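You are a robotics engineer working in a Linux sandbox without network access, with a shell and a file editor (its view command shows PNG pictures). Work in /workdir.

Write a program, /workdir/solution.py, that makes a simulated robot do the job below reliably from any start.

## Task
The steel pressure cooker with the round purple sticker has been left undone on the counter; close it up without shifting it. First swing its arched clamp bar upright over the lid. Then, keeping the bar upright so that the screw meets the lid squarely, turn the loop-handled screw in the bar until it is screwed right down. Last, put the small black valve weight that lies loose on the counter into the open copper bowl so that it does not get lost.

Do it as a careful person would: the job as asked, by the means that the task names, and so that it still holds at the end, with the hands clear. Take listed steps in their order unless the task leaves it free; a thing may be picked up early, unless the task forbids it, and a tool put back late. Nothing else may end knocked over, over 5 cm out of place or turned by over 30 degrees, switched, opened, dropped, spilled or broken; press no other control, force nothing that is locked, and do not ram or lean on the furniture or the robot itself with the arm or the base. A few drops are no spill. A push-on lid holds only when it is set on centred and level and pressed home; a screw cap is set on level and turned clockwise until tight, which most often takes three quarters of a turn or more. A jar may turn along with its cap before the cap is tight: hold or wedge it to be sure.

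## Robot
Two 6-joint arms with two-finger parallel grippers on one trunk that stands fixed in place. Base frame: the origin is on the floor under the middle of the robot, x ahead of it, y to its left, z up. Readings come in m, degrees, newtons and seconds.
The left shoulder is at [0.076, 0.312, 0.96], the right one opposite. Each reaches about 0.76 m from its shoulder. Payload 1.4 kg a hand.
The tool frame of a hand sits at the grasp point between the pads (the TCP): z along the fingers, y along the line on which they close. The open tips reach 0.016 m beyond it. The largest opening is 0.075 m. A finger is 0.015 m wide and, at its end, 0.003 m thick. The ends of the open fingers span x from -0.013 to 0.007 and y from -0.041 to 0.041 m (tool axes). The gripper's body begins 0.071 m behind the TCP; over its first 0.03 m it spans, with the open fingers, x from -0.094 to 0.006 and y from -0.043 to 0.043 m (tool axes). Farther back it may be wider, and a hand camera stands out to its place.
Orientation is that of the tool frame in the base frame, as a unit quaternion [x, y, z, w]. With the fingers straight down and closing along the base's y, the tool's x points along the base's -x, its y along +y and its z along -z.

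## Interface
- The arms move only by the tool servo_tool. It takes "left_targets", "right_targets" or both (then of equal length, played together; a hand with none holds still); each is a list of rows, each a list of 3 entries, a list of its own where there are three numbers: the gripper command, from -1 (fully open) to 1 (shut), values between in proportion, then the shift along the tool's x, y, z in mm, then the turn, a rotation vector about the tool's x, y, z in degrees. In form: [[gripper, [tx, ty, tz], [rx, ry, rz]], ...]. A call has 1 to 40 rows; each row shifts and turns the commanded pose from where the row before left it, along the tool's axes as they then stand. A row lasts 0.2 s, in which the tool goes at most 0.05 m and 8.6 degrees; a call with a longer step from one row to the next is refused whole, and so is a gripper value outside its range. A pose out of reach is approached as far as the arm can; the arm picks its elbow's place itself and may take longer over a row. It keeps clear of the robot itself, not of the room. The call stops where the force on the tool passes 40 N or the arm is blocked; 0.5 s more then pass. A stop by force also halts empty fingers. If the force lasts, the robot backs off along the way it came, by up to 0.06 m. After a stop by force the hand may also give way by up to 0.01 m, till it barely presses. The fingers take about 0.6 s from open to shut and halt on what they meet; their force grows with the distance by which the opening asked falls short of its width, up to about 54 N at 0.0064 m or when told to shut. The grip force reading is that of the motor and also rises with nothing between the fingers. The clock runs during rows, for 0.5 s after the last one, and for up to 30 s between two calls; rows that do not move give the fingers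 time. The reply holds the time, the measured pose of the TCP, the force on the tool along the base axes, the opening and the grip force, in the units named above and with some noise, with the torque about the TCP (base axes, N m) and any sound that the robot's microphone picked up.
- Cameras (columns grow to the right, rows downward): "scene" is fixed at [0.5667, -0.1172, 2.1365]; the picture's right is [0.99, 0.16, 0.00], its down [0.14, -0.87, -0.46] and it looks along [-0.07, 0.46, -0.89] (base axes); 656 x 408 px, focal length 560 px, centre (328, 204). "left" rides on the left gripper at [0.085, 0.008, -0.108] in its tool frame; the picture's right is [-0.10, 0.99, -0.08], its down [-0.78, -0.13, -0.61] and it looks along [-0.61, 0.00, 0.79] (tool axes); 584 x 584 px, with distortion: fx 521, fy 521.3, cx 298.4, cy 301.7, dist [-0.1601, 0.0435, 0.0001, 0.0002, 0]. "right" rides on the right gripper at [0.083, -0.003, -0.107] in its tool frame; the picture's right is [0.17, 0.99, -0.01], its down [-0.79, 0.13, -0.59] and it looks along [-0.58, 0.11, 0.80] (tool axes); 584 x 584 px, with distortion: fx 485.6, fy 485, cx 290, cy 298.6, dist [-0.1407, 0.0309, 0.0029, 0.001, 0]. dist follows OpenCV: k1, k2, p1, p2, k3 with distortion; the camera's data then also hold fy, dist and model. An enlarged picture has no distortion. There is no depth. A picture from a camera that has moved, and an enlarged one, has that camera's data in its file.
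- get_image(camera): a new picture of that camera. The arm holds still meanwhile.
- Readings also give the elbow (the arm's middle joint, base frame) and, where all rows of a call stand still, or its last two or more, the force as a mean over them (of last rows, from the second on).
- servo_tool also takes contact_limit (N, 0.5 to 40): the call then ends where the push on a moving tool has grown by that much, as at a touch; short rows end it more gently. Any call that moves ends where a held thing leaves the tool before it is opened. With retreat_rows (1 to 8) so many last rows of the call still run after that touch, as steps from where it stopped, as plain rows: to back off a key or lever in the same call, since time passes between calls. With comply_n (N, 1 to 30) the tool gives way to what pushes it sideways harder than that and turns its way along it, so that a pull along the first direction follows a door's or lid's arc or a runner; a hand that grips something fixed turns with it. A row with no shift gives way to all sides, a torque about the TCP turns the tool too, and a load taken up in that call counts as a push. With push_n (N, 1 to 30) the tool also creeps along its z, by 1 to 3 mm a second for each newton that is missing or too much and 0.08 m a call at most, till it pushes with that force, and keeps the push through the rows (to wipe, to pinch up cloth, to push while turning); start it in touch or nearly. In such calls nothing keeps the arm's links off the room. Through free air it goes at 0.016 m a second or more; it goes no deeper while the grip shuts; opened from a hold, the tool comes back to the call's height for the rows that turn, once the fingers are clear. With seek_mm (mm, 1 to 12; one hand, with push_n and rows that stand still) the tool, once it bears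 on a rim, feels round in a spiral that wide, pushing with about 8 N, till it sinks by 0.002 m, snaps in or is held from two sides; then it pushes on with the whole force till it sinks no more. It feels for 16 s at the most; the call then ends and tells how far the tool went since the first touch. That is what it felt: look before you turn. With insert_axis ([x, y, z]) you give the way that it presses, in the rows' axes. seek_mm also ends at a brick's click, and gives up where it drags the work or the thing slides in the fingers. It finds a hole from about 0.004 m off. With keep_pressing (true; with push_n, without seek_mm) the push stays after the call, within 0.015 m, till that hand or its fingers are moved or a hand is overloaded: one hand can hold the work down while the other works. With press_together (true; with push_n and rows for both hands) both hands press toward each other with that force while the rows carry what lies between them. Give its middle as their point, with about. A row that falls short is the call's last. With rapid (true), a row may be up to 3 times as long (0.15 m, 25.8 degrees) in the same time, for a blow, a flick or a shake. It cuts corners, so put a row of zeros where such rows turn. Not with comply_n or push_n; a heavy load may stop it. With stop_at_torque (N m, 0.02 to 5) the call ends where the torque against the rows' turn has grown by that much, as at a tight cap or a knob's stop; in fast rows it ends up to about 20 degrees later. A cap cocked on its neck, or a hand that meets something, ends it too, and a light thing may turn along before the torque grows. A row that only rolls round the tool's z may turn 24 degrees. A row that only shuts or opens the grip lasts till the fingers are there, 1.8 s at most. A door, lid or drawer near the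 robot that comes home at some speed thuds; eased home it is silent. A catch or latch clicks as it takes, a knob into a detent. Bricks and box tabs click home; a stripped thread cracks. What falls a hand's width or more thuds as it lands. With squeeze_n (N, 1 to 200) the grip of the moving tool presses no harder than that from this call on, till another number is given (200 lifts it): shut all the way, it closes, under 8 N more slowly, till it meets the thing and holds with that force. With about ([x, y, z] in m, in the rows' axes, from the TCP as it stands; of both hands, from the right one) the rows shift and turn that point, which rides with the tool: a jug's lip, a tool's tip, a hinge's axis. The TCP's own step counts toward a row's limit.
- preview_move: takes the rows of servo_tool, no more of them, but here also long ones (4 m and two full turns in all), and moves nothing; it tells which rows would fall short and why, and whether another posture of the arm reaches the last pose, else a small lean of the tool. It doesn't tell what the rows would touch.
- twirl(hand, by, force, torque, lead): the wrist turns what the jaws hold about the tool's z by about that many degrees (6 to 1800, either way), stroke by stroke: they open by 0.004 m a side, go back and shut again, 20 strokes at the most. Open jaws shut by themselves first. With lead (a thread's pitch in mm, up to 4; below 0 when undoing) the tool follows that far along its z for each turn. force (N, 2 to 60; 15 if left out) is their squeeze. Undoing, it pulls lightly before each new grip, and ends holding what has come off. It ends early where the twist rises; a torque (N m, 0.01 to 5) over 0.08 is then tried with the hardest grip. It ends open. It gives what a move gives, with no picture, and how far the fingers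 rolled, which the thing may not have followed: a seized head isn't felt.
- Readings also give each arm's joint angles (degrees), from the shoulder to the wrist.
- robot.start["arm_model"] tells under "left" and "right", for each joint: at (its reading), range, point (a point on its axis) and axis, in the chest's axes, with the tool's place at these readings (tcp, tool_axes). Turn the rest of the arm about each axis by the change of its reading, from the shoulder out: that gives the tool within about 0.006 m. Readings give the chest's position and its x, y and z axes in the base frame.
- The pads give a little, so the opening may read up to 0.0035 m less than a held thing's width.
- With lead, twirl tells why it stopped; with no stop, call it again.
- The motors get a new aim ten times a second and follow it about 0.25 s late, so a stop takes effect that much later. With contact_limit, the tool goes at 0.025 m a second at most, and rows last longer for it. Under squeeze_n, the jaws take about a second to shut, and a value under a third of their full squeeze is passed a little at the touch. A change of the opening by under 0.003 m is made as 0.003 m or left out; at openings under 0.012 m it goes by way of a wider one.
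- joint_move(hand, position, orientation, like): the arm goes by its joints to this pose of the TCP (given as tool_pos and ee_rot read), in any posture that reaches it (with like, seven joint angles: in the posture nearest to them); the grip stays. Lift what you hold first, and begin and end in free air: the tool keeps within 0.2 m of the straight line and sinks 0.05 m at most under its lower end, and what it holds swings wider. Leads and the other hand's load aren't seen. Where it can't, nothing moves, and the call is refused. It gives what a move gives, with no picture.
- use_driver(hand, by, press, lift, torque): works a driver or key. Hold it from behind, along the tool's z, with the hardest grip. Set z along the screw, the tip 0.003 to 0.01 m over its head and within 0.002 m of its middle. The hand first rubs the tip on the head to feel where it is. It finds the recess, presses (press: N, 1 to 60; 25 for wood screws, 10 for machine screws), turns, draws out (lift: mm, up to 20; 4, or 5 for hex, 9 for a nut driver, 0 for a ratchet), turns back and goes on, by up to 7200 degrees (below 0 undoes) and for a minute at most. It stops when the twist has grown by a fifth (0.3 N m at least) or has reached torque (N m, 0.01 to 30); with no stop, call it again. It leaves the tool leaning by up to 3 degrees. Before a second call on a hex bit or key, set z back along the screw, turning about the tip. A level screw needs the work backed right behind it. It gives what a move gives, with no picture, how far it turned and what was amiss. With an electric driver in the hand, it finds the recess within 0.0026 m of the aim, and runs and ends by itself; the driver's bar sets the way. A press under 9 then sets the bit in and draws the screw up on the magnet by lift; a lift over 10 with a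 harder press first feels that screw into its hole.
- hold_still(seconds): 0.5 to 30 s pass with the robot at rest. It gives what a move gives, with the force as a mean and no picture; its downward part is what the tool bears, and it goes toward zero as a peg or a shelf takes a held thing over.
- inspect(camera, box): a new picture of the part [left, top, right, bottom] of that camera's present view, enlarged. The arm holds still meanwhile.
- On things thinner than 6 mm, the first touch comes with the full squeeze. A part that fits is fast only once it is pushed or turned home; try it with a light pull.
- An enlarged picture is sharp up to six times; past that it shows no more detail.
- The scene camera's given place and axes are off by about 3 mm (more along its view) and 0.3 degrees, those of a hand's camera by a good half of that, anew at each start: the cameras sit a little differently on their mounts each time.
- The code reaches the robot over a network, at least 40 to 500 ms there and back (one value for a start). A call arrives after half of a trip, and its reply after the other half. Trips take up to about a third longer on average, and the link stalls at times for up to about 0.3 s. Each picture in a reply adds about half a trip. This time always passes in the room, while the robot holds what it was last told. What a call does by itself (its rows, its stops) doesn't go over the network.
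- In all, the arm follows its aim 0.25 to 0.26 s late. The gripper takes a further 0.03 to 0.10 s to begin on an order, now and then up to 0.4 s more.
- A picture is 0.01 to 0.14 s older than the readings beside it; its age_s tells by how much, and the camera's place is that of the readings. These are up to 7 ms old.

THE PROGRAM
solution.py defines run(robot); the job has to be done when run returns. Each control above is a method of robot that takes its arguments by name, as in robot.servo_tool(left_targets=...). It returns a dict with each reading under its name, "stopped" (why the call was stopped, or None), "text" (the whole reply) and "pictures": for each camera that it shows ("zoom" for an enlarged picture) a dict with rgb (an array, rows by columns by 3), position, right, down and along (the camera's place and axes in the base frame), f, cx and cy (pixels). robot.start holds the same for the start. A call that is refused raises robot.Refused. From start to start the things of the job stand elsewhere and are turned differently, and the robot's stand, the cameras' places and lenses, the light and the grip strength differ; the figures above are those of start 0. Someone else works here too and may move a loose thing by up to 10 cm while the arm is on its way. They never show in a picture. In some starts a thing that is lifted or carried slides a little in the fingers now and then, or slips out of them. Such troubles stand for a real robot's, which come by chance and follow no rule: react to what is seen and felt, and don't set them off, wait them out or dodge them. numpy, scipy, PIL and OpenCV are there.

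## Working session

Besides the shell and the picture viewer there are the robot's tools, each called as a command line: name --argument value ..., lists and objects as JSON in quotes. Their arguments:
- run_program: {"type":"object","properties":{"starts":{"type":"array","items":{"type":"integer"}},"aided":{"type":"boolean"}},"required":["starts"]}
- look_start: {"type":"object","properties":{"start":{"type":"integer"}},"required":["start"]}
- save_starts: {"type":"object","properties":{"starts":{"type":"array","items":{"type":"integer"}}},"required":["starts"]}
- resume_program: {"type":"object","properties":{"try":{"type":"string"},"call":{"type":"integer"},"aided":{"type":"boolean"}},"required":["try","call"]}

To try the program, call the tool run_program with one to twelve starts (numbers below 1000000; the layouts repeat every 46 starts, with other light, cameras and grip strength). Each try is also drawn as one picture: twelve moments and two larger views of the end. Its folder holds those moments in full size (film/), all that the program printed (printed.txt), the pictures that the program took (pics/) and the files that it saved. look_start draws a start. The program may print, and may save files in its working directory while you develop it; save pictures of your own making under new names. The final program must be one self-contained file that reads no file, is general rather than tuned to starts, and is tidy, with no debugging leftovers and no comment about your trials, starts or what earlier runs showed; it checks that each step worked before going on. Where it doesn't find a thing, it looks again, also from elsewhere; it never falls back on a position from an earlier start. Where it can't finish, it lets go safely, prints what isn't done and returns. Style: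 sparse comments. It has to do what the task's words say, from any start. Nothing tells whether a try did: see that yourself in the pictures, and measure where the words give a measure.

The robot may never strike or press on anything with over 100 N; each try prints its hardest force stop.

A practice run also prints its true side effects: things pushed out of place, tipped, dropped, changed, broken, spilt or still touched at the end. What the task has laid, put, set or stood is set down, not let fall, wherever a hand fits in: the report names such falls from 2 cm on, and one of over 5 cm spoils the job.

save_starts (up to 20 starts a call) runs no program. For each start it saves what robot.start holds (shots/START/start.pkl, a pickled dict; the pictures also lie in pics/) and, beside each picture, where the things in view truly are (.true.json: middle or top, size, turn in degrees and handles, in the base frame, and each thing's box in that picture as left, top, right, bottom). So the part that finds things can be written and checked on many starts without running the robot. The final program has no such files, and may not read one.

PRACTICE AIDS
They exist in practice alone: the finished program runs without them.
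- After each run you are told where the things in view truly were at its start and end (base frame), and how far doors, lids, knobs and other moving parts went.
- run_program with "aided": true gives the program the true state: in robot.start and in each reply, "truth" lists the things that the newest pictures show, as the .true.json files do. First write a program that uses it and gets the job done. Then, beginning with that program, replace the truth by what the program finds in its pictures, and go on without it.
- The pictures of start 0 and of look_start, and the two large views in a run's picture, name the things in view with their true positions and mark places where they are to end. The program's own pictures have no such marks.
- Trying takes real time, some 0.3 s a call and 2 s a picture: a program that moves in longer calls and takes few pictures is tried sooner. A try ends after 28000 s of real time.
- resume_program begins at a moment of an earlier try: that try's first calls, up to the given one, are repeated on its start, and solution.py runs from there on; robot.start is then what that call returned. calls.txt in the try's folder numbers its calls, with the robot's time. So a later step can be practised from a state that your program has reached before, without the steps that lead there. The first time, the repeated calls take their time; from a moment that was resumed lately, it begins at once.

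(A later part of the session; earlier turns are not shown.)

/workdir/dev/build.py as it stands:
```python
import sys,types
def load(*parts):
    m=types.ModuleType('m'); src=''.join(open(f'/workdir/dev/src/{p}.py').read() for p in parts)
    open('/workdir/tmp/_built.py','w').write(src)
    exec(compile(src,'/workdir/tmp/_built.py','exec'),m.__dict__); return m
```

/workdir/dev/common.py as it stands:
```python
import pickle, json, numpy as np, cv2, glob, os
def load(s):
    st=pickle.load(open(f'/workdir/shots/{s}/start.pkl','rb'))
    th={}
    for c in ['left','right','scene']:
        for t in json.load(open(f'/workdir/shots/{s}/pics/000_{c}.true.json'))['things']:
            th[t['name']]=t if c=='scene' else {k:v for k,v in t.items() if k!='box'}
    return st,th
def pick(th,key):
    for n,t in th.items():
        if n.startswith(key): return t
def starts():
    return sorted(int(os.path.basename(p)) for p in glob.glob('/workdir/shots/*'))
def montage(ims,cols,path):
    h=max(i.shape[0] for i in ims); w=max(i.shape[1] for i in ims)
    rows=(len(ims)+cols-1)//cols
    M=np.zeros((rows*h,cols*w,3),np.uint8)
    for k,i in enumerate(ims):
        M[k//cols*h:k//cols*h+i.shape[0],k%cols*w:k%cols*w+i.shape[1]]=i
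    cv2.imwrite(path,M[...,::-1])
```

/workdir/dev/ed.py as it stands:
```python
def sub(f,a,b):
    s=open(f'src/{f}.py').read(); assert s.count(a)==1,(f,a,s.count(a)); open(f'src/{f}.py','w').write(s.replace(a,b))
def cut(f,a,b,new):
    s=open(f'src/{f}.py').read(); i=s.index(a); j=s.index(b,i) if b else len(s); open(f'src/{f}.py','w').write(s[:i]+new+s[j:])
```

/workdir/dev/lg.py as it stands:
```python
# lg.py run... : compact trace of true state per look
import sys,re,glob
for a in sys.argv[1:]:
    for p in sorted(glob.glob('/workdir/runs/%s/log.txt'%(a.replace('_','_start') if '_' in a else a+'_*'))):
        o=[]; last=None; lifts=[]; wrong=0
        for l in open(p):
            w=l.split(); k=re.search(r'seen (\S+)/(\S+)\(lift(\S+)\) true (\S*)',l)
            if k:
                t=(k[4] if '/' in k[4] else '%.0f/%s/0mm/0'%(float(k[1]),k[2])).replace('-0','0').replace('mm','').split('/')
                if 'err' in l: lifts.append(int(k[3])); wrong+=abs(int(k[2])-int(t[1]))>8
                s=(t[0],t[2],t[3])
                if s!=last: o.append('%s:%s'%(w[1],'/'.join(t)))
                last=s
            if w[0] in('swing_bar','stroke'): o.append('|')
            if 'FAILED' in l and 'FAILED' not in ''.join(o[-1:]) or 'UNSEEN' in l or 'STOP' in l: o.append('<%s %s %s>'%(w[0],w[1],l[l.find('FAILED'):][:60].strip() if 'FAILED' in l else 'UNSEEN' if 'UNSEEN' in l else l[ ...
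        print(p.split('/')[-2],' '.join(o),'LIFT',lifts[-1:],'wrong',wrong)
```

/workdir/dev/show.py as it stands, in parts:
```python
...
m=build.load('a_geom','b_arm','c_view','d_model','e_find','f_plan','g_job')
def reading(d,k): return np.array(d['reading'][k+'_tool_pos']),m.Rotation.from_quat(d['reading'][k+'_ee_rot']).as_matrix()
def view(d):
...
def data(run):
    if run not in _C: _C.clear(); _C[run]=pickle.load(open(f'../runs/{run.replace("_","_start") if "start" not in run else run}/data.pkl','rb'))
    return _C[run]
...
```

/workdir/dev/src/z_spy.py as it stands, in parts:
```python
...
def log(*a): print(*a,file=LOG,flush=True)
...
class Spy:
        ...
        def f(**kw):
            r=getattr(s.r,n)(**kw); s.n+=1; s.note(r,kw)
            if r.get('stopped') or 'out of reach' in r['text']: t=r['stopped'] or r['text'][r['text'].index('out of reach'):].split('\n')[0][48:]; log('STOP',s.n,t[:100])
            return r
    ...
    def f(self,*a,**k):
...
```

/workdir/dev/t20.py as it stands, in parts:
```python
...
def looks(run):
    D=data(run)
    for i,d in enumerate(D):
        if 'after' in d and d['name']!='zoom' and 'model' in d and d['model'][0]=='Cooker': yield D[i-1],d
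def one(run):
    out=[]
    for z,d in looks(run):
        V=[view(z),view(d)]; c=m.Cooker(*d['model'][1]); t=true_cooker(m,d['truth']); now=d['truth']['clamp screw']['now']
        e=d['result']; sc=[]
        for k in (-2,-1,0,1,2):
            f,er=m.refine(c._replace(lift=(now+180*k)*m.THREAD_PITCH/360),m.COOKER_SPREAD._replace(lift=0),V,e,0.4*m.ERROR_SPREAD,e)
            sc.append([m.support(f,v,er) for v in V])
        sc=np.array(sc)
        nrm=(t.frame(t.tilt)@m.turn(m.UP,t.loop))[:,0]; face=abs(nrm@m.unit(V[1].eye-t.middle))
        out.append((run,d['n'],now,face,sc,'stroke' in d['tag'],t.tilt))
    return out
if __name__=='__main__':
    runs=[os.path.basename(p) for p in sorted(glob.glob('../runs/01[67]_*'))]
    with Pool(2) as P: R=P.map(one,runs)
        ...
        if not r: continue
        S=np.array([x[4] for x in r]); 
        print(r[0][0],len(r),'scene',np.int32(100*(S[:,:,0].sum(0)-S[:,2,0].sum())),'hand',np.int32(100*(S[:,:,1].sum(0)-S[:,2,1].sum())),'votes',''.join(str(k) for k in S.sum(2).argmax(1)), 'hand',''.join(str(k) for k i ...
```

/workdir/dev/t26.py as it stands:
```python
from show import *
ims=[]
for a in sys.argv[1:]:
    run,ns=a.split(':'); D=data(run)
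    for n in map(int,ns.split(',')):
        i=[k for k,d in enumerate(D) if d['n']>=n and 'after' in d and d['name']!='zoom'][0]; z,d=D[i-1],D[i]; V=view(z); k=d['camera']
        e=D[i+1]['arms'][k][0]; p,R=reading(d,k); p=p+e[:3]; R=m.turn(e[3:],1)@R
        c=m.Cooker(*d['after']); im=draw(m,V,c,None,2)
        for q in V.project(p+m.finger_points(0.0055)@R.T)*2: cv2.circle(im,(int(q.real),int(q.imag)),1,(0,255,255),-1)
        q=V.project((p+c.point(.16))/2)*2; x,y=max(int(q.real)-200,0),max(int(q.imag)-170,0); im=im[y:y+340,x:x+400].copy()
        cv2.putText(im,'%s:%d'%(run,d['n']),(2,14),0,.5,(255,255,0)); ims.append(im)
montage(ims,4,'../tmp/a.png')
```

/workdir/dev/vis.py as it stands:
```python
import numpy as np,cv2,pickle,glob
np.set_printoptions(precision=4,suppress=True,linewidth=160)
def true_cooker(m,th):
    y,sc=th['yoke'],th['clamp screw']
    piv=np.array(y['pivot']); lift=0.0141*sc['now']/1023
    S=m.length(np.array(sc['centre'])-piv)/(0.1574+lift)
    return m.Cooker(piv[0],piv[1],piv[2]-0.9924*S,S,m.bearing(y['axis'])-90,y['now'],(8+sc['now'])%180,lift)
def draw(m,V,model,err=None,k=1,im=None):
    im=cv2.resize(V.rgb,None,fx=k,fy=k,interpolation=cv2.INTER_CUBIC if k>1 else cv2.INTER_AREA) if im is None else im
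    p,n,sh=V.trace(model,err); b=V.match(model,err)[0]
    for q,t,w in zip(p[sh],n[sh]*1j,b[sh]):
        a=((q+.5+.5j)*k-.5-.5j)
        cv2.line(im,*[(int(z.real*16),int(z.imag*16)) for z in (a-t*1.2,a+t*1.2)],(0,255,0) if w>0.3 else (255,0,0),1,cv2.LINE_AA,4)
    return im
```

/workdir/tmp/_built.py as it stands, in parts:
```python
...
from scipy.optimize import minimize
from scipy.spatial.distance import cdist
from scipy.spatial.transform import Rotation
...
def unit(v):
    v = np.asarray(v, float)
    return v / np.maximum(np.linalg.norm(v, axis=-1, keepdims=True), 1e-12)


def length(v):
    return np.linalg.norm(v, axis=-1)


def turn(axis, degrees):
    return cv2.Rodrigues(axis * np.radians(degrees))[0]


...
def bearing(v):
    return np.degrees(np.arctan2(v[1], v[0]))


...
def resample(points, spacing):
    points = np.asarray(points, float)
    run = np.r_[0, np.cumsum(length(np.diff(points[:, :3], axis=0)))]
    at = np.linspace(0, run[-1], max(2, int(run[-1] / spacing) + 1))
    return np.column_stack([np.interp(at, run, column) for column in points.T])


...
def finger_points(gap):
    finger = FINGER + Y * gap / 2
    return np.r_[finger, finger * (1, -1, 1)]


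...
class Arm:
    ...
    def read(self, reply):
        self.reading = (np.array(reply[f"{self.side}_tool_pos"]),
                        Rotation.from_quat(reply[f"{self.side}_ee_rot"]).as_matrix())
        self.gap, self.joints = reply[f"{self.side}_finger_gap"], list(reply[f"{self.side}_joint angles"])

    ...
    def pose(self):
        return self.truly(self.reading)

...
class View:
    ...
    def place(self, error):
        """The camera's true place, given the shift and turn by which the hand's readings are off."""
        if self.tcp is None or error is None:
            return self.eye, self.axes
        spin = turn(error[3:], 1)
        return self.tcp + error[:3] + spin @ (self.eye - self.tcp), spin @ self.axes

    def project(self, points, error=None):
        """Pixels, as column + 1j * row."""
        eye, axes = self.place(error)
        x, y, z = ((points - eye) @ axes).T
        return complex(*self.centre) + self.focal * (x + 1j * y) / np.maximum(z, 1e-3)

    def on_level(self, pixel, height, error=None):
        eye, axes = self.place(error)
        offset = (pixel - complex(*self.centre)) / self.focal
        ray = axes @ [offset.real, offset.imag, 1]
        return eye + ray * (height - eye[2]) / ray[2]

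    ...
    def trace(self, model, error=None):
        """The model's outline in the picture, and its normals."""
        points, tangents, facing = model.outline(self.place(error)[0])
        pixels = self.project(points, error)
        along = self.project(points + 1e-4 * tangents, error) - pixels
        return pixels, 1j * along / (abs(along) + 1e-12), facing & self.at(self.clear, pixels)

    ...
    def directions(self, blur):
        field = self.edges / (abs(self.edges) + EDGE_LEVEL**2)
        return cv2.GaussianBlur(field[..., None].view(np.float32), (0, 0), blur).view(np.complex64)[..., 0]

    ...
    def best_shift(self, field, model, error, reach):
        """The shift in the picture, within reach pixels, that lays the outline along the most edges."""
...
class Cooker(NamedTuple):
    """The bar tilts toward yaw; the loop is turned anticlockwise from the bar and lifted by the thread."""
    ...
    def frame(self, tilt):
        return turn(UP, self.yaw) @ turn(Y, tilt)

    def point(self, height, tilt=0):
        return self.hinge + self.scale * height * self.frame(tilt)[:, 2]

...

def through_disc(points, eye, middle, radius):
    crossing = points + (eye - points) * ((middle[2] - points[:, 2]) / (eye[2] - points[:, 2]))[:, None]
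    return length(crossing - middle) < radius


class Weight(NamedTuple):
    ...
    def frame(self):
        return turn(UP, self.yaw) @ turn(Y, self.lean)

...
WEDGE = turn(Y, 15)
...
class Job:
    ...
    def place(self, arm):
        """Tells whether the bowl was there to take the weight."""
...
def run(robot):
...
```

View /workdir/tmp/a.png

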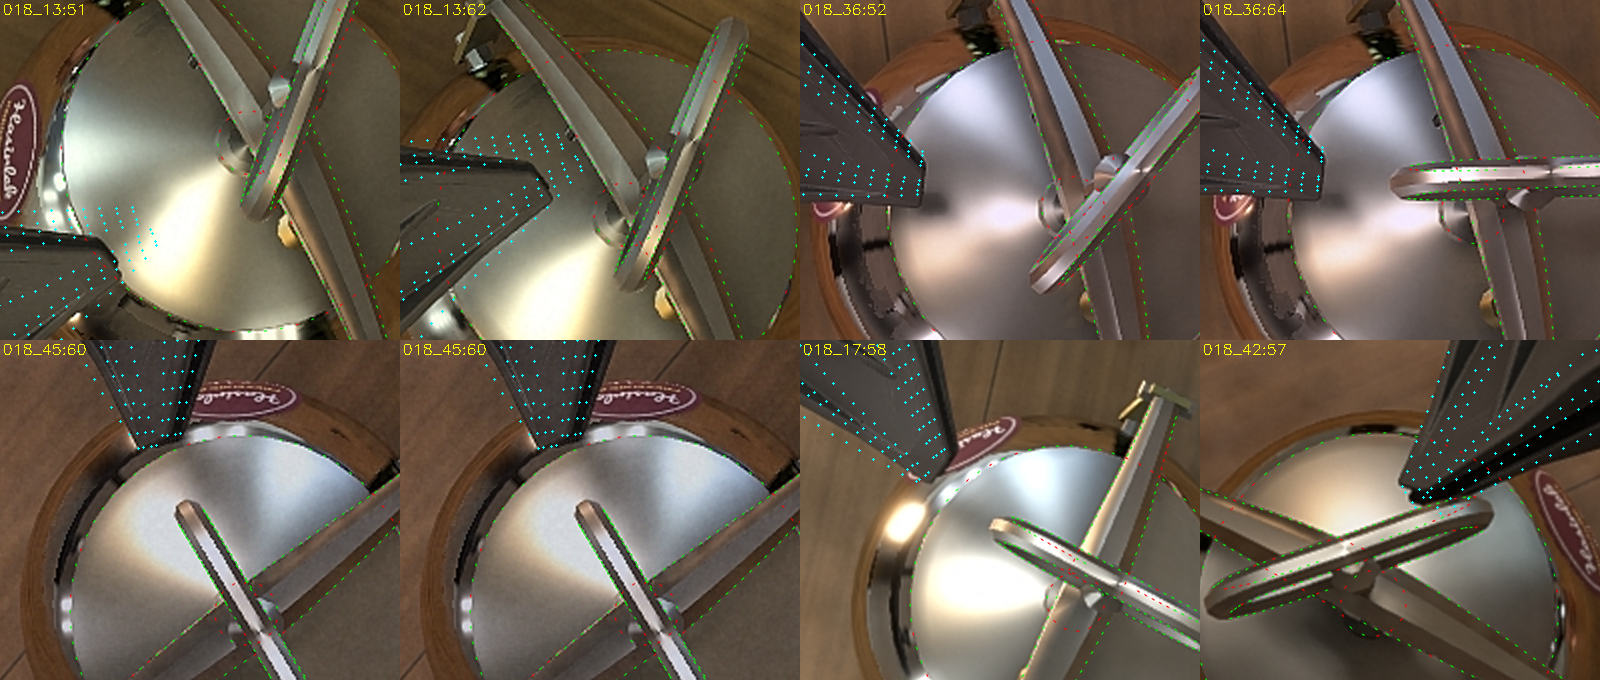

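```bash
cd /workdir/dev; python3 - <<'E'
from ed import *
sub('d_model','def through_disc','''class Fingertips(NamedTuple):
    pose: tuple
    gap: float

    def outline(self, eye):
        local = np.array([point for point in finger_points(self.gap) if point[2] > -0.022])
        points = self.pose[0] + local @ self.pose[1].T
        hull = ConvexHull((points - eye)[:, :2] / (points - eye)[:, 2:]).vertices
        rows = resample(np.c_[points, local[:, 2]][np.r_[hull, hull[0]]], 0.001)
        return rows[:, :3], unit(np.gradient(rows[:, :3], axis=0)), rows[:, 3] > -0.015


def through_disc''')
sub('a_geom','from scipy.spatial.distance','from scipy.spatial import ConvexHull\nfrom scipy.spatial.distance')
E
cat > t27.py <<'E'
from show import *
from multiprocessing import Pool
import os
def one(run):
    D=data(run); o=[]
    for i,d in enumerate(D[:-1]):
        if 'after' in d and d['name']!='zoom' and 'model' in d:
            V=view(D[i-1]); k=d['camera']; e=D[i+1]['arms'][k][0]; p,R=reading(d,k); p=p+e[:3]; R=m.turn(e[3:],1)@R; gap=d['reading'][k+'_finger_gap']
            if gap>0.01: continue
            F=m.Fingertips((p,R),gap); sc,sh=V.best_shift(V.directions(1.5),F,None,36); n=V.trace(F)[2].sum()
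            tip=p+R@m.TIP; s=V.on_level(V.project(tip)+sh,tip[2])-tip; ah=m.turn(m.UP,m.bearing(R@m.WEDGE[:,2]))
            o.append((*(s@ah)[:2]*1000,sc/max(n,60)*10))
    o=np.array(o)
    return run[:4]+run[9:]+' '+' '.join('%.0f,%.0f:%d'%tuple(x) for x in o[:14])
if __name__=='__main__':
    runs=[os.path.basename(p) for p in sorted(glob.glob('../runs/%s_*'%sys.argv[1]))]
    with Pool(2) as P: print('\n'.join(P.map(one,runs)))
E
export OMP_NUM_THREADS=1 OPENBLAS_NUM_THREADS=1; time python3 t27.py '01[68]'
```

```text
016_16 -1,2:6 -0,0:5 -1,2:5 -0,0:6 -1,0:5 -0,0:6 0,1:5 -0,0:6 -1,0:6 -1,0:6 -1,0:6 -0,0:6 -1,0:5 -1,0:6
016_2 -1,1:5 -3,1:5 -23,19:4 -1,-0:5 -24,16:4 2,3:5 3,0:4 -0,3:5 3,0:4 -1,-0:6 -1,-0:4 1,0:5 -24,18:4 -25,18:5
016_28 -0,-1:6 1,-0:6 1,1:6 0,3:4 1,1:5 -22,17:3 1,1:5 3,4:4 1,3:5 4,4:4 3,3:5 3,5:3 1,3:5 1,4:4
016_44 -1,-1:6 -1,-1:5 -12,-4:4 -0,-0:5 -1,1:5 -0,-0:5 -2,0:6 -1,-1:5 -1,1:5 -1,-1:5 -1,1:5 -0,-2:5 -2,0:5 -2,0:4
018_13 -13,1:6 -16,-2:5 -12,-3:5 -12,-1:5 -17,1:5 -11,-1:5 -15,-0:6 -13,-2:5 -13,-5:5 -7,-1:5 -10,-4:5 -8,-4:5 -10,-5:5 -7,-4:5
018_16 -0,0:7 -0,0:6 0,1:6 -1,0:6 -1,0:6 -1,0:6 -1,2:6 -0,0:6 -2,2:5 -0,0:6 -1,2:5 -0,0:6 -3,1:5 0,1:6
018_17 1,2:7 2,3:6 3,4:6 1,4:6 2,2:6 -0,2:6 2,3:7 2,3:6 3,4:6 1,4:6 3,4:6 1,4:6 3,4:6 1,4:6
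018_19 5,-0:6 4,1:7 4,2:6 5,3:5 4,4:6 3,2:6 5,3:6 4,2:6 6,2:6 4,2:6 5,3:6 3,1:6 4,2:6 2,2:5
018_2 -1,-0:5 -1,-0:6 -25,16:5 -0,1:5 1,0:4 -1,3:5 3,1:4 1,2:5 -3,-1:4 1,3:5 2,2:4 1,3:5 2,2:4 -26,17:4
018_22 1,0:6 1,0:6 2,3:6 -10,-3:4 2,3:6 2,1:4 2,3:6 -10,-2:4 4,3:6 -8,-3:4 1,3:6 -9,-1:4 3,3:6 -9,-0:4
018_23 -1,0:6 -9,-3:5 -9,-2:4 -9,-3:5 -7,-3:4 -9,-3:5 -7,-2:4 -9,-2:5 -7,-2:4 -9,-3:5 -7,-2:4 -9,-2:5 -6,-2:4 -6,-2:4
018_35 -0,-2:7 -2,-2:6 -0,-2:6 -2,-2:5 -1,-1:6 -2,-2:6 0,-0:6 -1,-1:5 -1,-1:6 -0,-2:6 0,-0:6 -3,-2:5 0,-0:6 1,-1:6
018_36 2,-2:6 0,-1:5 0,-1:5 2,1:4 2,1:4 1,0:4 2,1:5 2,1:5 2,2:4 2,1:4 3,3:5 4,2:5 2,2:4 3,-0:4
018_42 1,-1:7 -0,-2:6 -1,-1:5 -1,-1:6 -4,-2:5 -0,-0:6 -4,-2:5 -0,-0:6 -4,-2:5 1,1:6 -2,-2:5 1,1:6 -4,-2:5 -2,-2:6
018_45 2,1:6 0,1:6 -1,1:5 2,2:5 2,4:5 1,1:6 2,4:5 2,2:5 2,4:6 1,1:5 0,3:6 0,1:5 1,4:5 2,2:6
018_51 2,4:7 -1,4:5 5,5:6 -0,3:4 4,4:6 -0,3:3 3,3:6 3,6:3 -1,6:3 -1,6:3 -1,6:6
real	0m6.822s
user	0m10.663s
sys	0m1.650s
```

```bash
cd /workdir/dev; python3 t26.py 018_23:44,48,58,70 018_22:70 018_2:58 018_51:76 016_44:60
```

```text
(no output)
```

View /workdir/tmp/a.png

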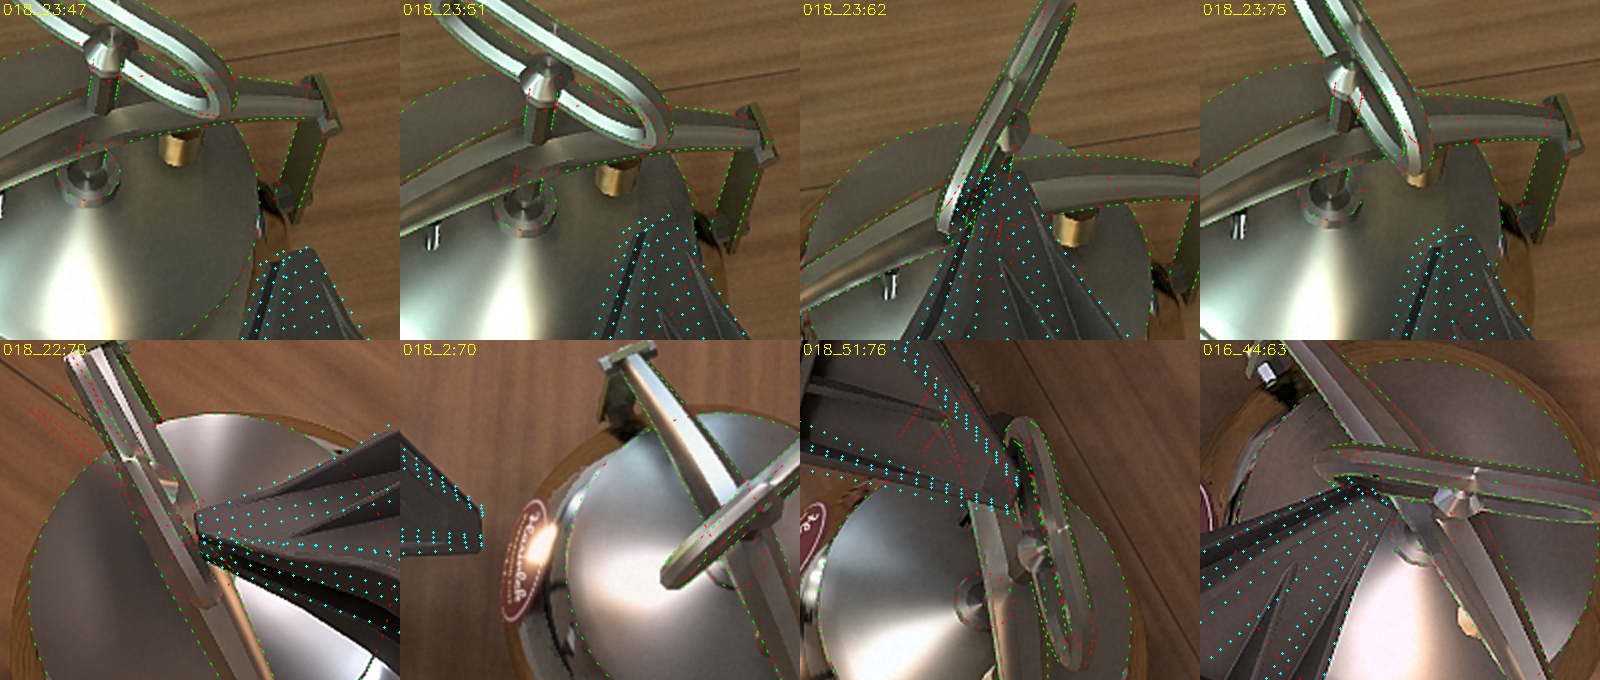

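```bash
cd /workdir/dev; python3 - <<'E'
s=open('t27.py').read()
s=s.replace("            o.append((*(s@ah)[:2]*1000,sc/max(n,60)*10))","            near=V.best_shift(V.directions(1.5),F,None,4)[0]\n            if m.length(s)>0.0065: o.append((*(s@ah)[:2]*1000,sc/max(n,60)*100,near/max(n,60)*100))").replace("'%.0f,%.0f:%d'","'%.0f,%.0f:%d/%d'").replace("None,36)","None,28)").replace("o[:14]","o[:8]").replace("run[:4]+run[9:]+' '","run[:4]+run[9:]+' %.2fmm '%(1000*(V.eye-tip)@-V.axes[:,2]/V.focal)")
open('t27.py','w').write(s)
s=open('t20.py').read()
s=s.replace("for k in (-2,-1,0,1,2):","k0=int((now+22)//180)\n        for k in range(-k0,8-k0):").replace("t.tilt))","t.tilt,k0))")
s=s[:s.index("        S=np.array")]+'''        ev={}; txt=''
        for x in r:
            sc=x[4].sum(1); ev={k-x[7]:0.85*ev.get(k-x[7],0)+v-sc.min() for k,v in enumerate(sc)}; b=max(ev,key=ev.get); txt+='.' if b==0 else '%+d'%b
        print(r[0][0],txt,'margin %.2f'%(ev[0]-max(v for k,v in ev.items() if k)))
'''
s=s.replace("'../runs/01[67]_*'","'../runs/018_*'")
open('t20.py','w').write(s)
E
export OMP_NUM_THREADS=1 OPENBLAS_NUM_THREADS=1; python3 t27.py '01[678]' | grep ":"; time python3 t20.py
```

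```text
016_2 0.66mm -19,16:40/40
016_44 0.65mm -12,-4:49/48 -1,-8:45/44 0,-8:43/42 -2,-8:44/43
017_10 0.65mm -12,-1:53/52 -12,0:53/48 -12,-2:52/52
017_13 0.64mm -15,2:64/18 -14,-1:61/8
017_19 0.66mm 8,2:70/66 6,2:65/63 6,2:69/64
017_23 0.64mm -9,-2:44/40 -7,-2:47/44 -7,-2:47/46 -7,-2:46/42 -7,-2:47/43 -7,-2:48/48
017_42 0.67mm -13,-5:54/48 -7,-2:52/42 -14,-4:53/45 -14,-4:51/40 -14,-4:53/44
017_6 0.67mm -11,-2:55/46 -11,-2:54/46 -8,0:54/41 -7,1:53/45
018_13 0.64mm -13,1:60/20 -16,-2:51/-3 -12,-3:59/16 -12,-1:52/3 -17,1:59/20 -11,-1:53/3 -15,-0:60/18 -13,-2:52/6
018_22 0.66mm -10,-3:48/44 -10,-2:48/46 -8,-3:48/43 -9,-1:49/46 -9,-0:46/45
018_23 0.64mm -9,-3:53/46 -9,-2:45/41 -9,-3:53/50 -7,-3:46/42 -9,-3:53/49 -7,-2:47/43 -9,-2:53/49 -7,-2:46/44
018_51 0.66mm 5,5:63/31 3,6:37/23
018_start13 ..............-1-1-1-5-5-5 margin -0.52
018_start16 ................... margin 0.82
018_start17 ................... margin 0.83
018_start19 .................. margin 0.39
018_start2 ................... margin 0.74
018_start22 ................... margin 0.67
018_start23 ................... margin 0.91
018_start35 .................... margin 0.89
018_start36 ................... margin 0.71
018_start42 .................... margin 0.63
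018_start45 ................... margin 0.76
018_start51 .-1-3-3-3-3-3-3-3-3-3-3 margin -0.58
real	3m13.226s
user	6m0.810s
sys	0m1.670s
```

```bash
cd /workdir/dev; cat > t28.py <<'E'
from t20 import *
def strip(V,c,e,zs,ws):
    ax=c.frame(c.tilt)[:,2]; side=m.unit(np.cross(ax,c.middle-V.place(e)[0]))
    P=c.hinge+c.scale*(zs[:,None,None]*ax+ws[None,:,None]*side); q=V.project(P.reshape(-1,3),e).reshape(P.shape[:2])
    return cv2.remap(V.rgb,np.float32(q.real),np.float32(q.imag),cv2.INTER_LINEAR)
if __name__=='__main__':
  ims=[]
  for p in sorted(glob.glob('../runs/018_*'))+sorted(glob.glob('../runs/017_*[0469]'))[:6]:
    run=os.path.basename(p); L=list(looks(run))
    for z,d in (L[2],L[3],L[len(L)//2],L[-2]):
        V=view(d); c=m.Cooker(*d['model'][1]); lift=d['truth']['clamp screw']['now']*m.THREAD_PITCH/360
        zs=np.arange(0.195,0.105,-0.0004); im=strip(V,c,d['result'],zs,np.arange(-0.012,0.012,0.0004))
        for h,col in((0.136+lift,(255,0,0)),(0.1256,(0,255,0)),(0.1762+lift,(0,255,255))): im[int((0.195-h)/0.0004),:10]=col
        im[:,-1]=255; cv2.putText(im,run[9:],(2,12),0,.4,(255,255,0)); ims.append(im)
  montage(ims,24,'../tmp/a.png')
E
python3 t28.py
```

```text
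(no output)
```

View /workdir/tmp/a.png

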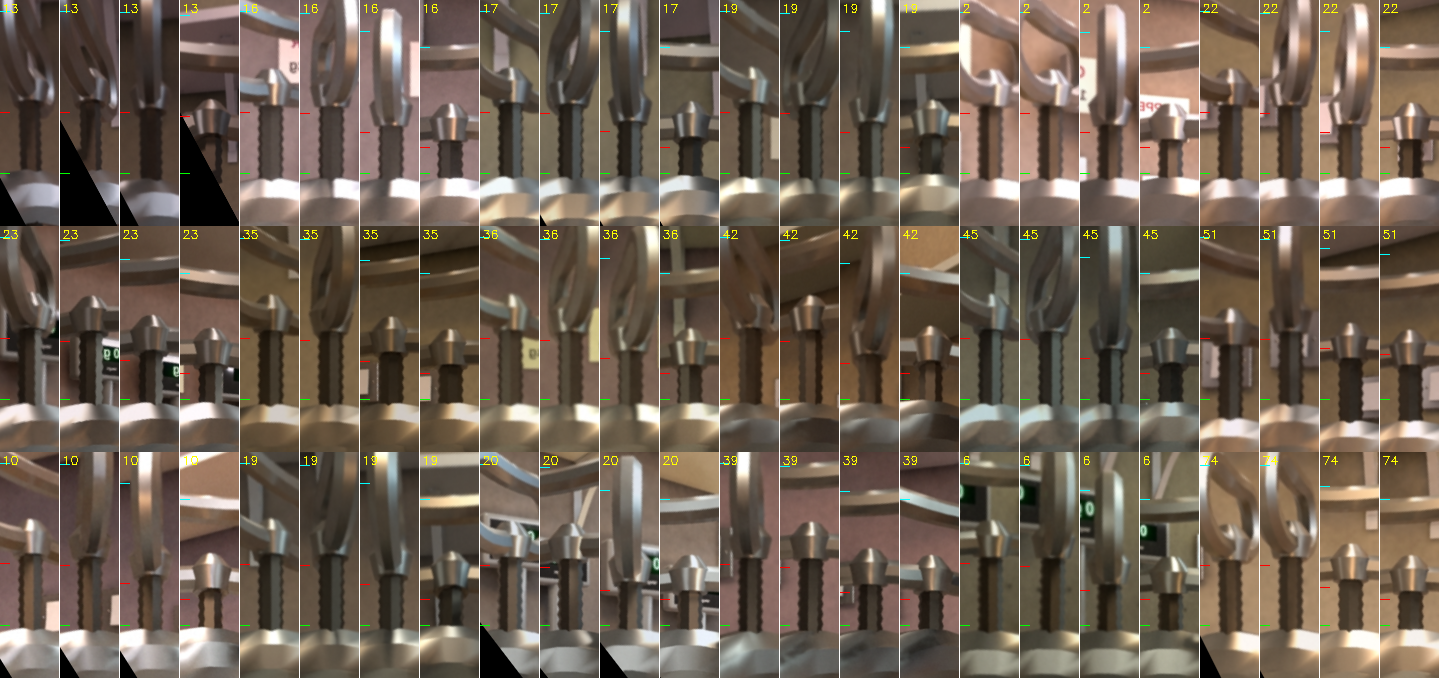

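```bash
cd /workdir/dev; cat > t29.py <<'E'
from t28 import *
def prof(run):
    out=[]
    for z,d in looks(run):
        V=view(d); c=m.Cooker(*d['model'][1]); zs=np.arange(0.11,0.175,0.0004)
        out.append((np.log(strip(V,c,d['result'],zs,np.linspace(-0.0025,0.0025,7)).mean(-1)+15),d['truth']['clamp screw']['now'],c.tilt,np.degrees(np.arcsin(c.frame(c.tilt)[:,2]@m.unit(V.eye-c.middle)))))
    return run,out
if not os.path.exists('../tmp/t29.pkl'):
    with Pool(2) as P: pickle.dump(P.map(prof,[os.path.basename(p) for p in sorted(glob.glob('../runs/01[678]_*'))]),open('../tmp/t29.pkl','wb'))
from scipy.ndimage import gaussian_filter1d
def measure(p):
    s=gaussian_filter1d(p.mean(1),1.5,order=1)*5
    best=(0,0)
    for a in range(20,50):
        for b in range(a+30,min(a+90,len(s))):
            best=max(best,(np.sqrt(max(-s[a],0)*max(s[b],0))-abs(s[a+6:b-5]).max(),(b-a)*0.0004))
    return best
for run,L in pickle.load(open('../tmp/t29.pkl','rb')):
    M=np.array([(*measure(p),now*m.THREAD_PITCH/360,el) for p,now,t,el in L if t<20]); e=(M[:,1]-M[:,2])*1000
    print(run[:4]+run[9:],'el%.0f med %.1f q%.2f'%(np.median(M[:,3]),np.median(e),np.median(M[:,0])),' '.join('%.1f(%.2f)'%(x,q) for x,q in zip(e,M[:,0]) if abs(x-16.6)>1.1))
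E
export OMP_NUM_THREADS=1 OPENBLAS_NUM_THREADS=1; python3 t29.py
```

```text
016_16 el-2 med 15.4 q0.96 -14.1(0.00) 15.3(0.57) 15.2(0.54) 15.5(0.55) 15.4(1.02) 14.8(0.57) 14.9(0.46) 15.5(1.05) 15.2(1.04) 15.2(0.98) 15.2(1.05) 15.2(1.11) 15.2(0.95)
016_2 el-8 med 15.5 q0.39 -13.7(0.00) 15.5(0.30) 15.4(0.49) 15.3(0.60) 15.2(0.49) 15.2(0.44) 15.2(0.39) 15.2(0.38) 15.2(0.34)
016_28 el-2 med 15.2 q0.73 15.4(0.54) 15.4(0.57) 15.5(0.58) 15.2(0.55) 15.2(0.76) 15.0(0.47) 15.0(0.57) 15.0(0.96) 15.2(0.83) 15.2(0.80) 15.2(0.72) 15.2(1.02) 14.8(0.93)
016_44 el-10 med 15.5 q0.48 15.1(0.62) 15.3(0.46) 15.3(0.52) 15.0(0.50) 15.1(0.55) 15.5(0.17) 14.4(0.03) 0.0(0.00) 21.2(0.04) 14.8(0.58)
017_10 el-13 med 16.0 q0.49 15.5(0.46) 15.2(0.60)
017_13 el-13 med 21.5 q0.00 21.5(-0.00) 21.5(-0.00) 21.5(-0.00)
017_19 el-12 med 16.3 q0.91 15.2(0.91)
017_20 el-2 med 15.6 q0.47 -13.8(0.00) 15.3(0.46) 15.4(0.46) 15.4(0.67) 15.2(0.47) 15.2(0.44) 15.2(0.66)
017_23 el-6 med 15.8 q0.94 15.4(0.56) 15.3(0.95) 15.5(1.04)
017_32 el-7 med 15.4 q0.45 -14.1(0.00) 15.4(0.47) 15.3(0.47) 15.3(0.50) 15.0(0.45) 15.3(0.47) 15.4(0.16) 15.5(0.19) 15.2(0.26) 15.2(0.36) 14.8(0.54)
017_39 el-3 med 15.3 q0.44 15.3(0.70) 15.4(0.63) 15.4(0.44) 14.8(0.72) 15.4(0.39) 14.9(0.70) 15.1(0.42) 15.3(0.43) 15.5(0.34) 15.1(0.29) 15.2(0.36) 15.2(0.38) 15.2(0.41) 14.8(0.43) 15.2(0.84)
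017_42 el-20 med 16.1 q0.31 
017_45 el-8 med 16.2 q0.61 15.4(1.27) 15.2(0.49)
017_5 el-11 med 15.6 q1.04 15.1(0.68) 14.7(0.83) 14.9(1.10) 15.4(1.11) 15.2(0.53) 15.4(1.22) 15.1(1.10) 15.2(1.16) 14.8(0.90)
017_6 el-0 med 15.2 q0.58 15.1(0.39) 15.4(0.66) 15.1(0.35) 15.4(0.66) 14.9(0.42) 15.2(0.40) 15.0(0.73) 15.1(0.70) 15.2(0.58) 15.2(0.58) 15.2(0.66) 14.8(0.66) 15.2(0.72) 14.4(0.56)
017_74 el-4 med 15.5 q0.90 15.3(0.59) 15.4(0.58) 15.2(0.51) 15.3(0.54) 15.3(0.52) 15.4(1.01) 15.2(1.05) 15.2(1.09) 15.2(0.87)
018_13 el-19 med 3.5 q0.07 -14.1(0.00) 13.9(0.60) -14.1(0.00) 14.4(0.60) 14.0(0.21) 14.4(0.59) 14.0(0.32) 14.0(0.65) -14.0(0.00) 14.5(0.62) -13.9(0.00) 14.6(0.61) 13.9(0.43) 3.5(0.07) -12.9(0.00) -12.7(0.00) -12.5(0.00) -12.5(0.00) -12.5(0.00)
018_16 el-1 med 15.5 q0.85 15.3(0.54) 15.0(0.47) 15.5(0.42) 14.8(0.50) 14.5(0.41) 15.4(1.01) 15.2(0.96) 15.2(1.08) 15.2(0.80)
018_17 el-16 med 15.9 q0.96 21.5(0.36) 15.4(1.20) 15.2(0.80)
018_19 el-11 med 16.1 q0.89 15.3(0.33) 15.2(0.91)
018_2 el-7 med 15.6 q0.53 15.3(0.49) 15.4(0.51) 15.4(0.69) 15.2(0.53) 15.2(0.50) 15.2(0.49) 15.2(0.61)
018_22 el-4 med 15.6 q0.93 15.3(0.50) 15.4(0.53) 15.2(0.49) 14.9(0.48) 15.5(1.09) 15.2(0.62)
018_23 el-6 med 15.7 q0.89 15.4(0.57) 15.4(0.56) 15.2(0.71)
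018_35 el-7 med 15.7 q0.99 15.3(0.50) 15.2(0.91)
018_36 el-9 med 15.6 q0.67 15.4(0.41) 15.5(0.45) 15.1(0.46) 15.3(0.41) 15.5(0.30) 15.2(0.70)
018_42 el-22 med 16.1 q0.34 
018_45 el-7 med 16.1 q1.03 15.2(0.39) 15.3(0.43) 15.2(0.84)
018_51 el-8 med 14.9 q0.73 14.9(0.86) 15.4(0.58) 14.6(0.76) 15.0(0.62) 14.1(0.73) 14.2(0.75) 14.2(0.87) 14.2(0.58)
```

```bash
cd /workdir/dev; python3 lg.py 018 | cut -c1-330 | sed 's/018_start//' | sed -E 's/^([0-9]+) .*( [0-9]+:[0-9]+\/10[0-9]+\/[-0-9]+\/[-0-9]+ \|)/\1\2/' ; cd ../runs; for r in 018_start{42,17,36,22,23,45,16}; do echo -n "$r: "; grep "watch" $r/log.txt | tail -7 | sed -E 's/.*seen [-0-9.]+\/([-0-9]+).* true [-0-9]+\/([-0-9]+)\/([0-9]+)mm\/([-0-9]+) .*/\1(\2|\3,\4)/' | tr '\n' ' '; echo; done; grep -v "^ *travel\|align" 018_start51/log.txt | sed -n '2,12p' | cut -c1-120; awk '/^close_cooker/{f=1} f' 018_start19/log.txt | grep -v "travel\|plan_\|^stow\|carry" | cut -c1-130 | head -32
```

```text
13 35:0/1022/1/0 | | | | | | | | LIFT [22] wrong 16
16 39:0/1022/0/0 | | | | 120:0/536/1/0 | | | 194:0/0/1/-1 197:0/0/4/-3 | LIFT [78] wrong 0
17 30:1/1021/3/-1 | | 58:0/980/3/-1 | | | 137:0/367/3/-2 | | 184:0/0/4/-4 187:0/0/5/-4 190:0/0/7/-7 | <align 216 UNSEEN> <pick 217 FAILED the weight is not where it was> LIFT [81] wrong 1
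19 36:0/1023/1/1 | | 69:0/975/1/0 | 90:1/793/1/0 101:0/704/1/0 | | | 163:1/262/1/0 174:0/167/1/0 | 204:0/0/2/-2 | <align 287 UNSEEN> <pick 288 FAILED the weight is not where it was> <align 298 UNSEEN> <pick 299 FAILED the weight is 
2 12:70/1023/0/0 22:70/999/1/2 24:68/999/2/4 <STOP 25 topped in row 5 (left hand): the held thing left the tool; th> <lift_bar 25 FAILED stopped in row 5 (left hand): the held thing left the> | <swing_bar 30 FAILED stopped in row 5 (left hand): the held thing left the> 40:70/999/2/4 52:59/999/4/6 54:39/999/4/5 56:21/999
22 33:2/1022/1/-1 | | 59:0/987/1/-1 | | 105:0/626/1/-2 | 138:0/354/2/-2 | | 172:1/81/2/-2 182:0/10/2/-2 188:0/0/3/-4 191:0/0/4/-4 | LIFT [67] wrong 1
23 37:0/1018/2/-1 | | | | | | 186:0/0/3/-3 | LIFT [91] wrong 1
35 32:2/1011/1/2 | | 58:0/970/1/2 | | | | | | LIFT [88] wrong 0
36 42:1/1017/3/-1 | | 64:0/970/3/-1 | | | | | 189:0/0/4/-1 192:0/0/9/-9 | LIFT [70] wrong 0
42 38:1/1020/3/-2 | 57:0/938/4/-2 | | | 114:0/465/4/-3 | | 182:0/0/5/-3 185:0/0/7/-6 | LIFT [63] wrong 0
45 33:1/1019/3/-1 | | 60:0/976/3/-1 71:0/896/3/-2 | | | | | 188:0/0/4/-3 | LIFT [76] wrong 0
51 12:70/1023/0/0 24:64/1023/2/-2 26:37/1023/2/-2 28:21/1023/2/-2 30:8/1023/2/-1 32:3/1023/2/-1 <watch 32 FAILED the cooker is not where it was> | <swing_bar 37 FAILED the cooker is not where it was> | 65:0/980/2/-1 76:0/895/3/-2 | 98:0/712/4/-4 | | <align 147 UNSEEN> <pick 148 FAILED the weight is not where it was> <al
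018_start42: 22(23|4,-3) 3(2|4,-3) 7(2|4,-3) 5(2|4,-3) -0(0|5,-3) -0(0|7,-6) -0(0|7,-6) 
018_start17: 179(183|3,-2) 92(92|3,-2) 15(13|3,-2) -1(0|4,-4) -1(0|5,-4) -1(0|7,-7) -0(0|7,-7) 
018_start36: 174(174|3,-1) 68(68|3,-1) 18(19|3,-1) 1(0|3,-1) -0(0|4,-1) -0(0|9,-9) 1(0|9,-9) 
018_start22: 172(172|2,-2) 81(81|2,-2) 9(10|2,-2) 3(4|2,-2) 0(0|3,-4) -0(0|4,-4) 0(0|4,-4) 
018_start23: 98(98|2,-1) 25(25|2,-1) 6(7|2,-1) 3(4|2,-1) -1(0|2,-1) -0(0|3,-3) 0(0|3,-3) 
018_start45: 181(182|3,-2) 82(82|3,-2) 18(19|3,-2) 1(3|3,-2) -3(0|4,-3) -0(0|4,-3) 0(0|4,-3) 
018_start16: 181(181|1,0) 81(80|1,0) 14(15|1,0) 4(5|1,0) -5(0|1,-1) -5(0|4,-3) -6(0|4,-3) 
 spot_cooker 6  sup 0.72 [0.593, -0.127, 0.0, 0.922, 165.378, 70.638, 131.363, 0.013] 
 spot_bowl 8  sup 0.71 [0.621, 0.105, 0.83, 0.922, -0.0, -0.016] 
  watch 12 seen 70.3/1023(lift+8) true 70/1023/0mm/0 err [-1, 1, 14] [2, -14, -1] sup 0.53 
   watch 22 seen 70.5/1023(lift+8) true 70/1023/0mm/0 sup 0.58 
   watch 24 seen 64.7/1023(lift+8) true 64/1023/2mm/-2 sup 0.57 
   watch 26 seen 36.9/1023(lift+8) true 37/1023/2mm/-2 sup 0.57 
   watch 28 seen 21.3/1023(lift+8) true 21/1023/2mm/-2 sup 0.56 
   watch 30 seen 7.2/1035(lift+8) true 8/1023/2mm/-1 sup 0.32 
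   watch 32 seen 2.0/1035(lift+8) true 3/1023/2mm/-1 sup 0.25 FAILED the cooker is not where it was
  lift_bar 32  FAILED the cooker is not where it was
 swing_bar 37  FAILED the cooker is not where it was
close_cooker 211  
 spot_bowl 222  sup 0.71 [0.781, 0.228, 0.931, 1.035, 0.007, -0.007] 
 weight_in_bowl 223  False
 spot_weight 225  sup 0.78 [0.756, 0.102, 0.931, 1.035, -0.05, 0.0] true [0.753, 0.107, 0.943] 0 
  align 228  err [-2, -5, -6] [1, 11, 13] sup 0.80 Weight 
  align 231  err [0, -3, -7] [2, 11, 14] sup 0.80 Weight 
  align 233  err [1, -3, -6] [3, 11, 14] sup 0.77 Weight 
 pull 244  left [7, 41, 82, -2, 57, -108] gap 0.0 
 spot_bowl 248  sup 0.71 [0.781, 0.228, 0.931, 1.035, 0.007, -0.007] 
 weight_in_bowl 249  False
 spot_weight 251  sup 0.82 [0.686, 0.158, 0.931, 1.035, -0.046, 0.0] true [0.684, 0.163, 0.943] 0 
   align 254  err [-1, -5, -1] [2, 10, 13] sup 0.81 Weight 
   align 257  err [-1, -6, -1] [2, 11, 12] sup 0.79 Weight 
   align 259  err [-2, -7, -1] [2, 10, 12] sup 0.68 Weight 
  pick 265  left [12, 45, 57, 27, 88, -1] gap 19.1 
   align 267  err [2, -7, -4] [-7, 13, 12] sup 0.63 Bowl 
   align 269  err [1, -6, -5] [-4, 12, 12] sup 0.66 Bowl 
   align 271  err [1, -8, -6] [-2, 14, 11] sup 0.60 Bowl 
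  place 277  left [5, 63, 22, 30, 89, -1] gap 32.0 True
 spot_bowl 281  sup 0.67 [0.779, 0.227, 0.931, 1.035, 0.006, -0.013] 
 weight_in_bowl 282  False
 spot_weight 284  sup 0.38 [0.705, 0.541, 0.931, 1.035, -0.009, 0.0] true [0.802, 0.252, 0.945] 180 
   align 287  err [1, -8, -6] [-2, 14, 11] sup 0.25 Weight UNSEEN 
  pick 288  left [-21, 40, 60, 24, 83, -32] gap 43.9 FAILED the weight is not where it was
 spot_bowl 292  sup 0.69 [0.779, 0.227, 0.931, 1.035, 0.007, -0.012] 
 weight_in_bowl 293  False
 spot_weight 295  sup 0.40 [0.705, 0.541, 0.931, 1.035, -0.008, 0.0] true [0.802, 0.252, 0.945] 180 
   align 298  err [1, -8, -6] [-2, 14, 11] sup 0.18 Weight UNSEEN 
  pick 299  left [-22, 41, 59, 25, 84, -32] gap 43.9 FAILED the weight is not where it was
 spot_bowl 303  sup 0.69 [0.779, 0.227, 0.931, 1.035, 0.007, -0.012] 
 weight_in_bowl 304  False
 spot_weight 306  sup 0.39 [0.705, 0.541, 0.931, 1.035, -0.007, 0.0] true [0.802, 0.252, 0.945] 180 
```

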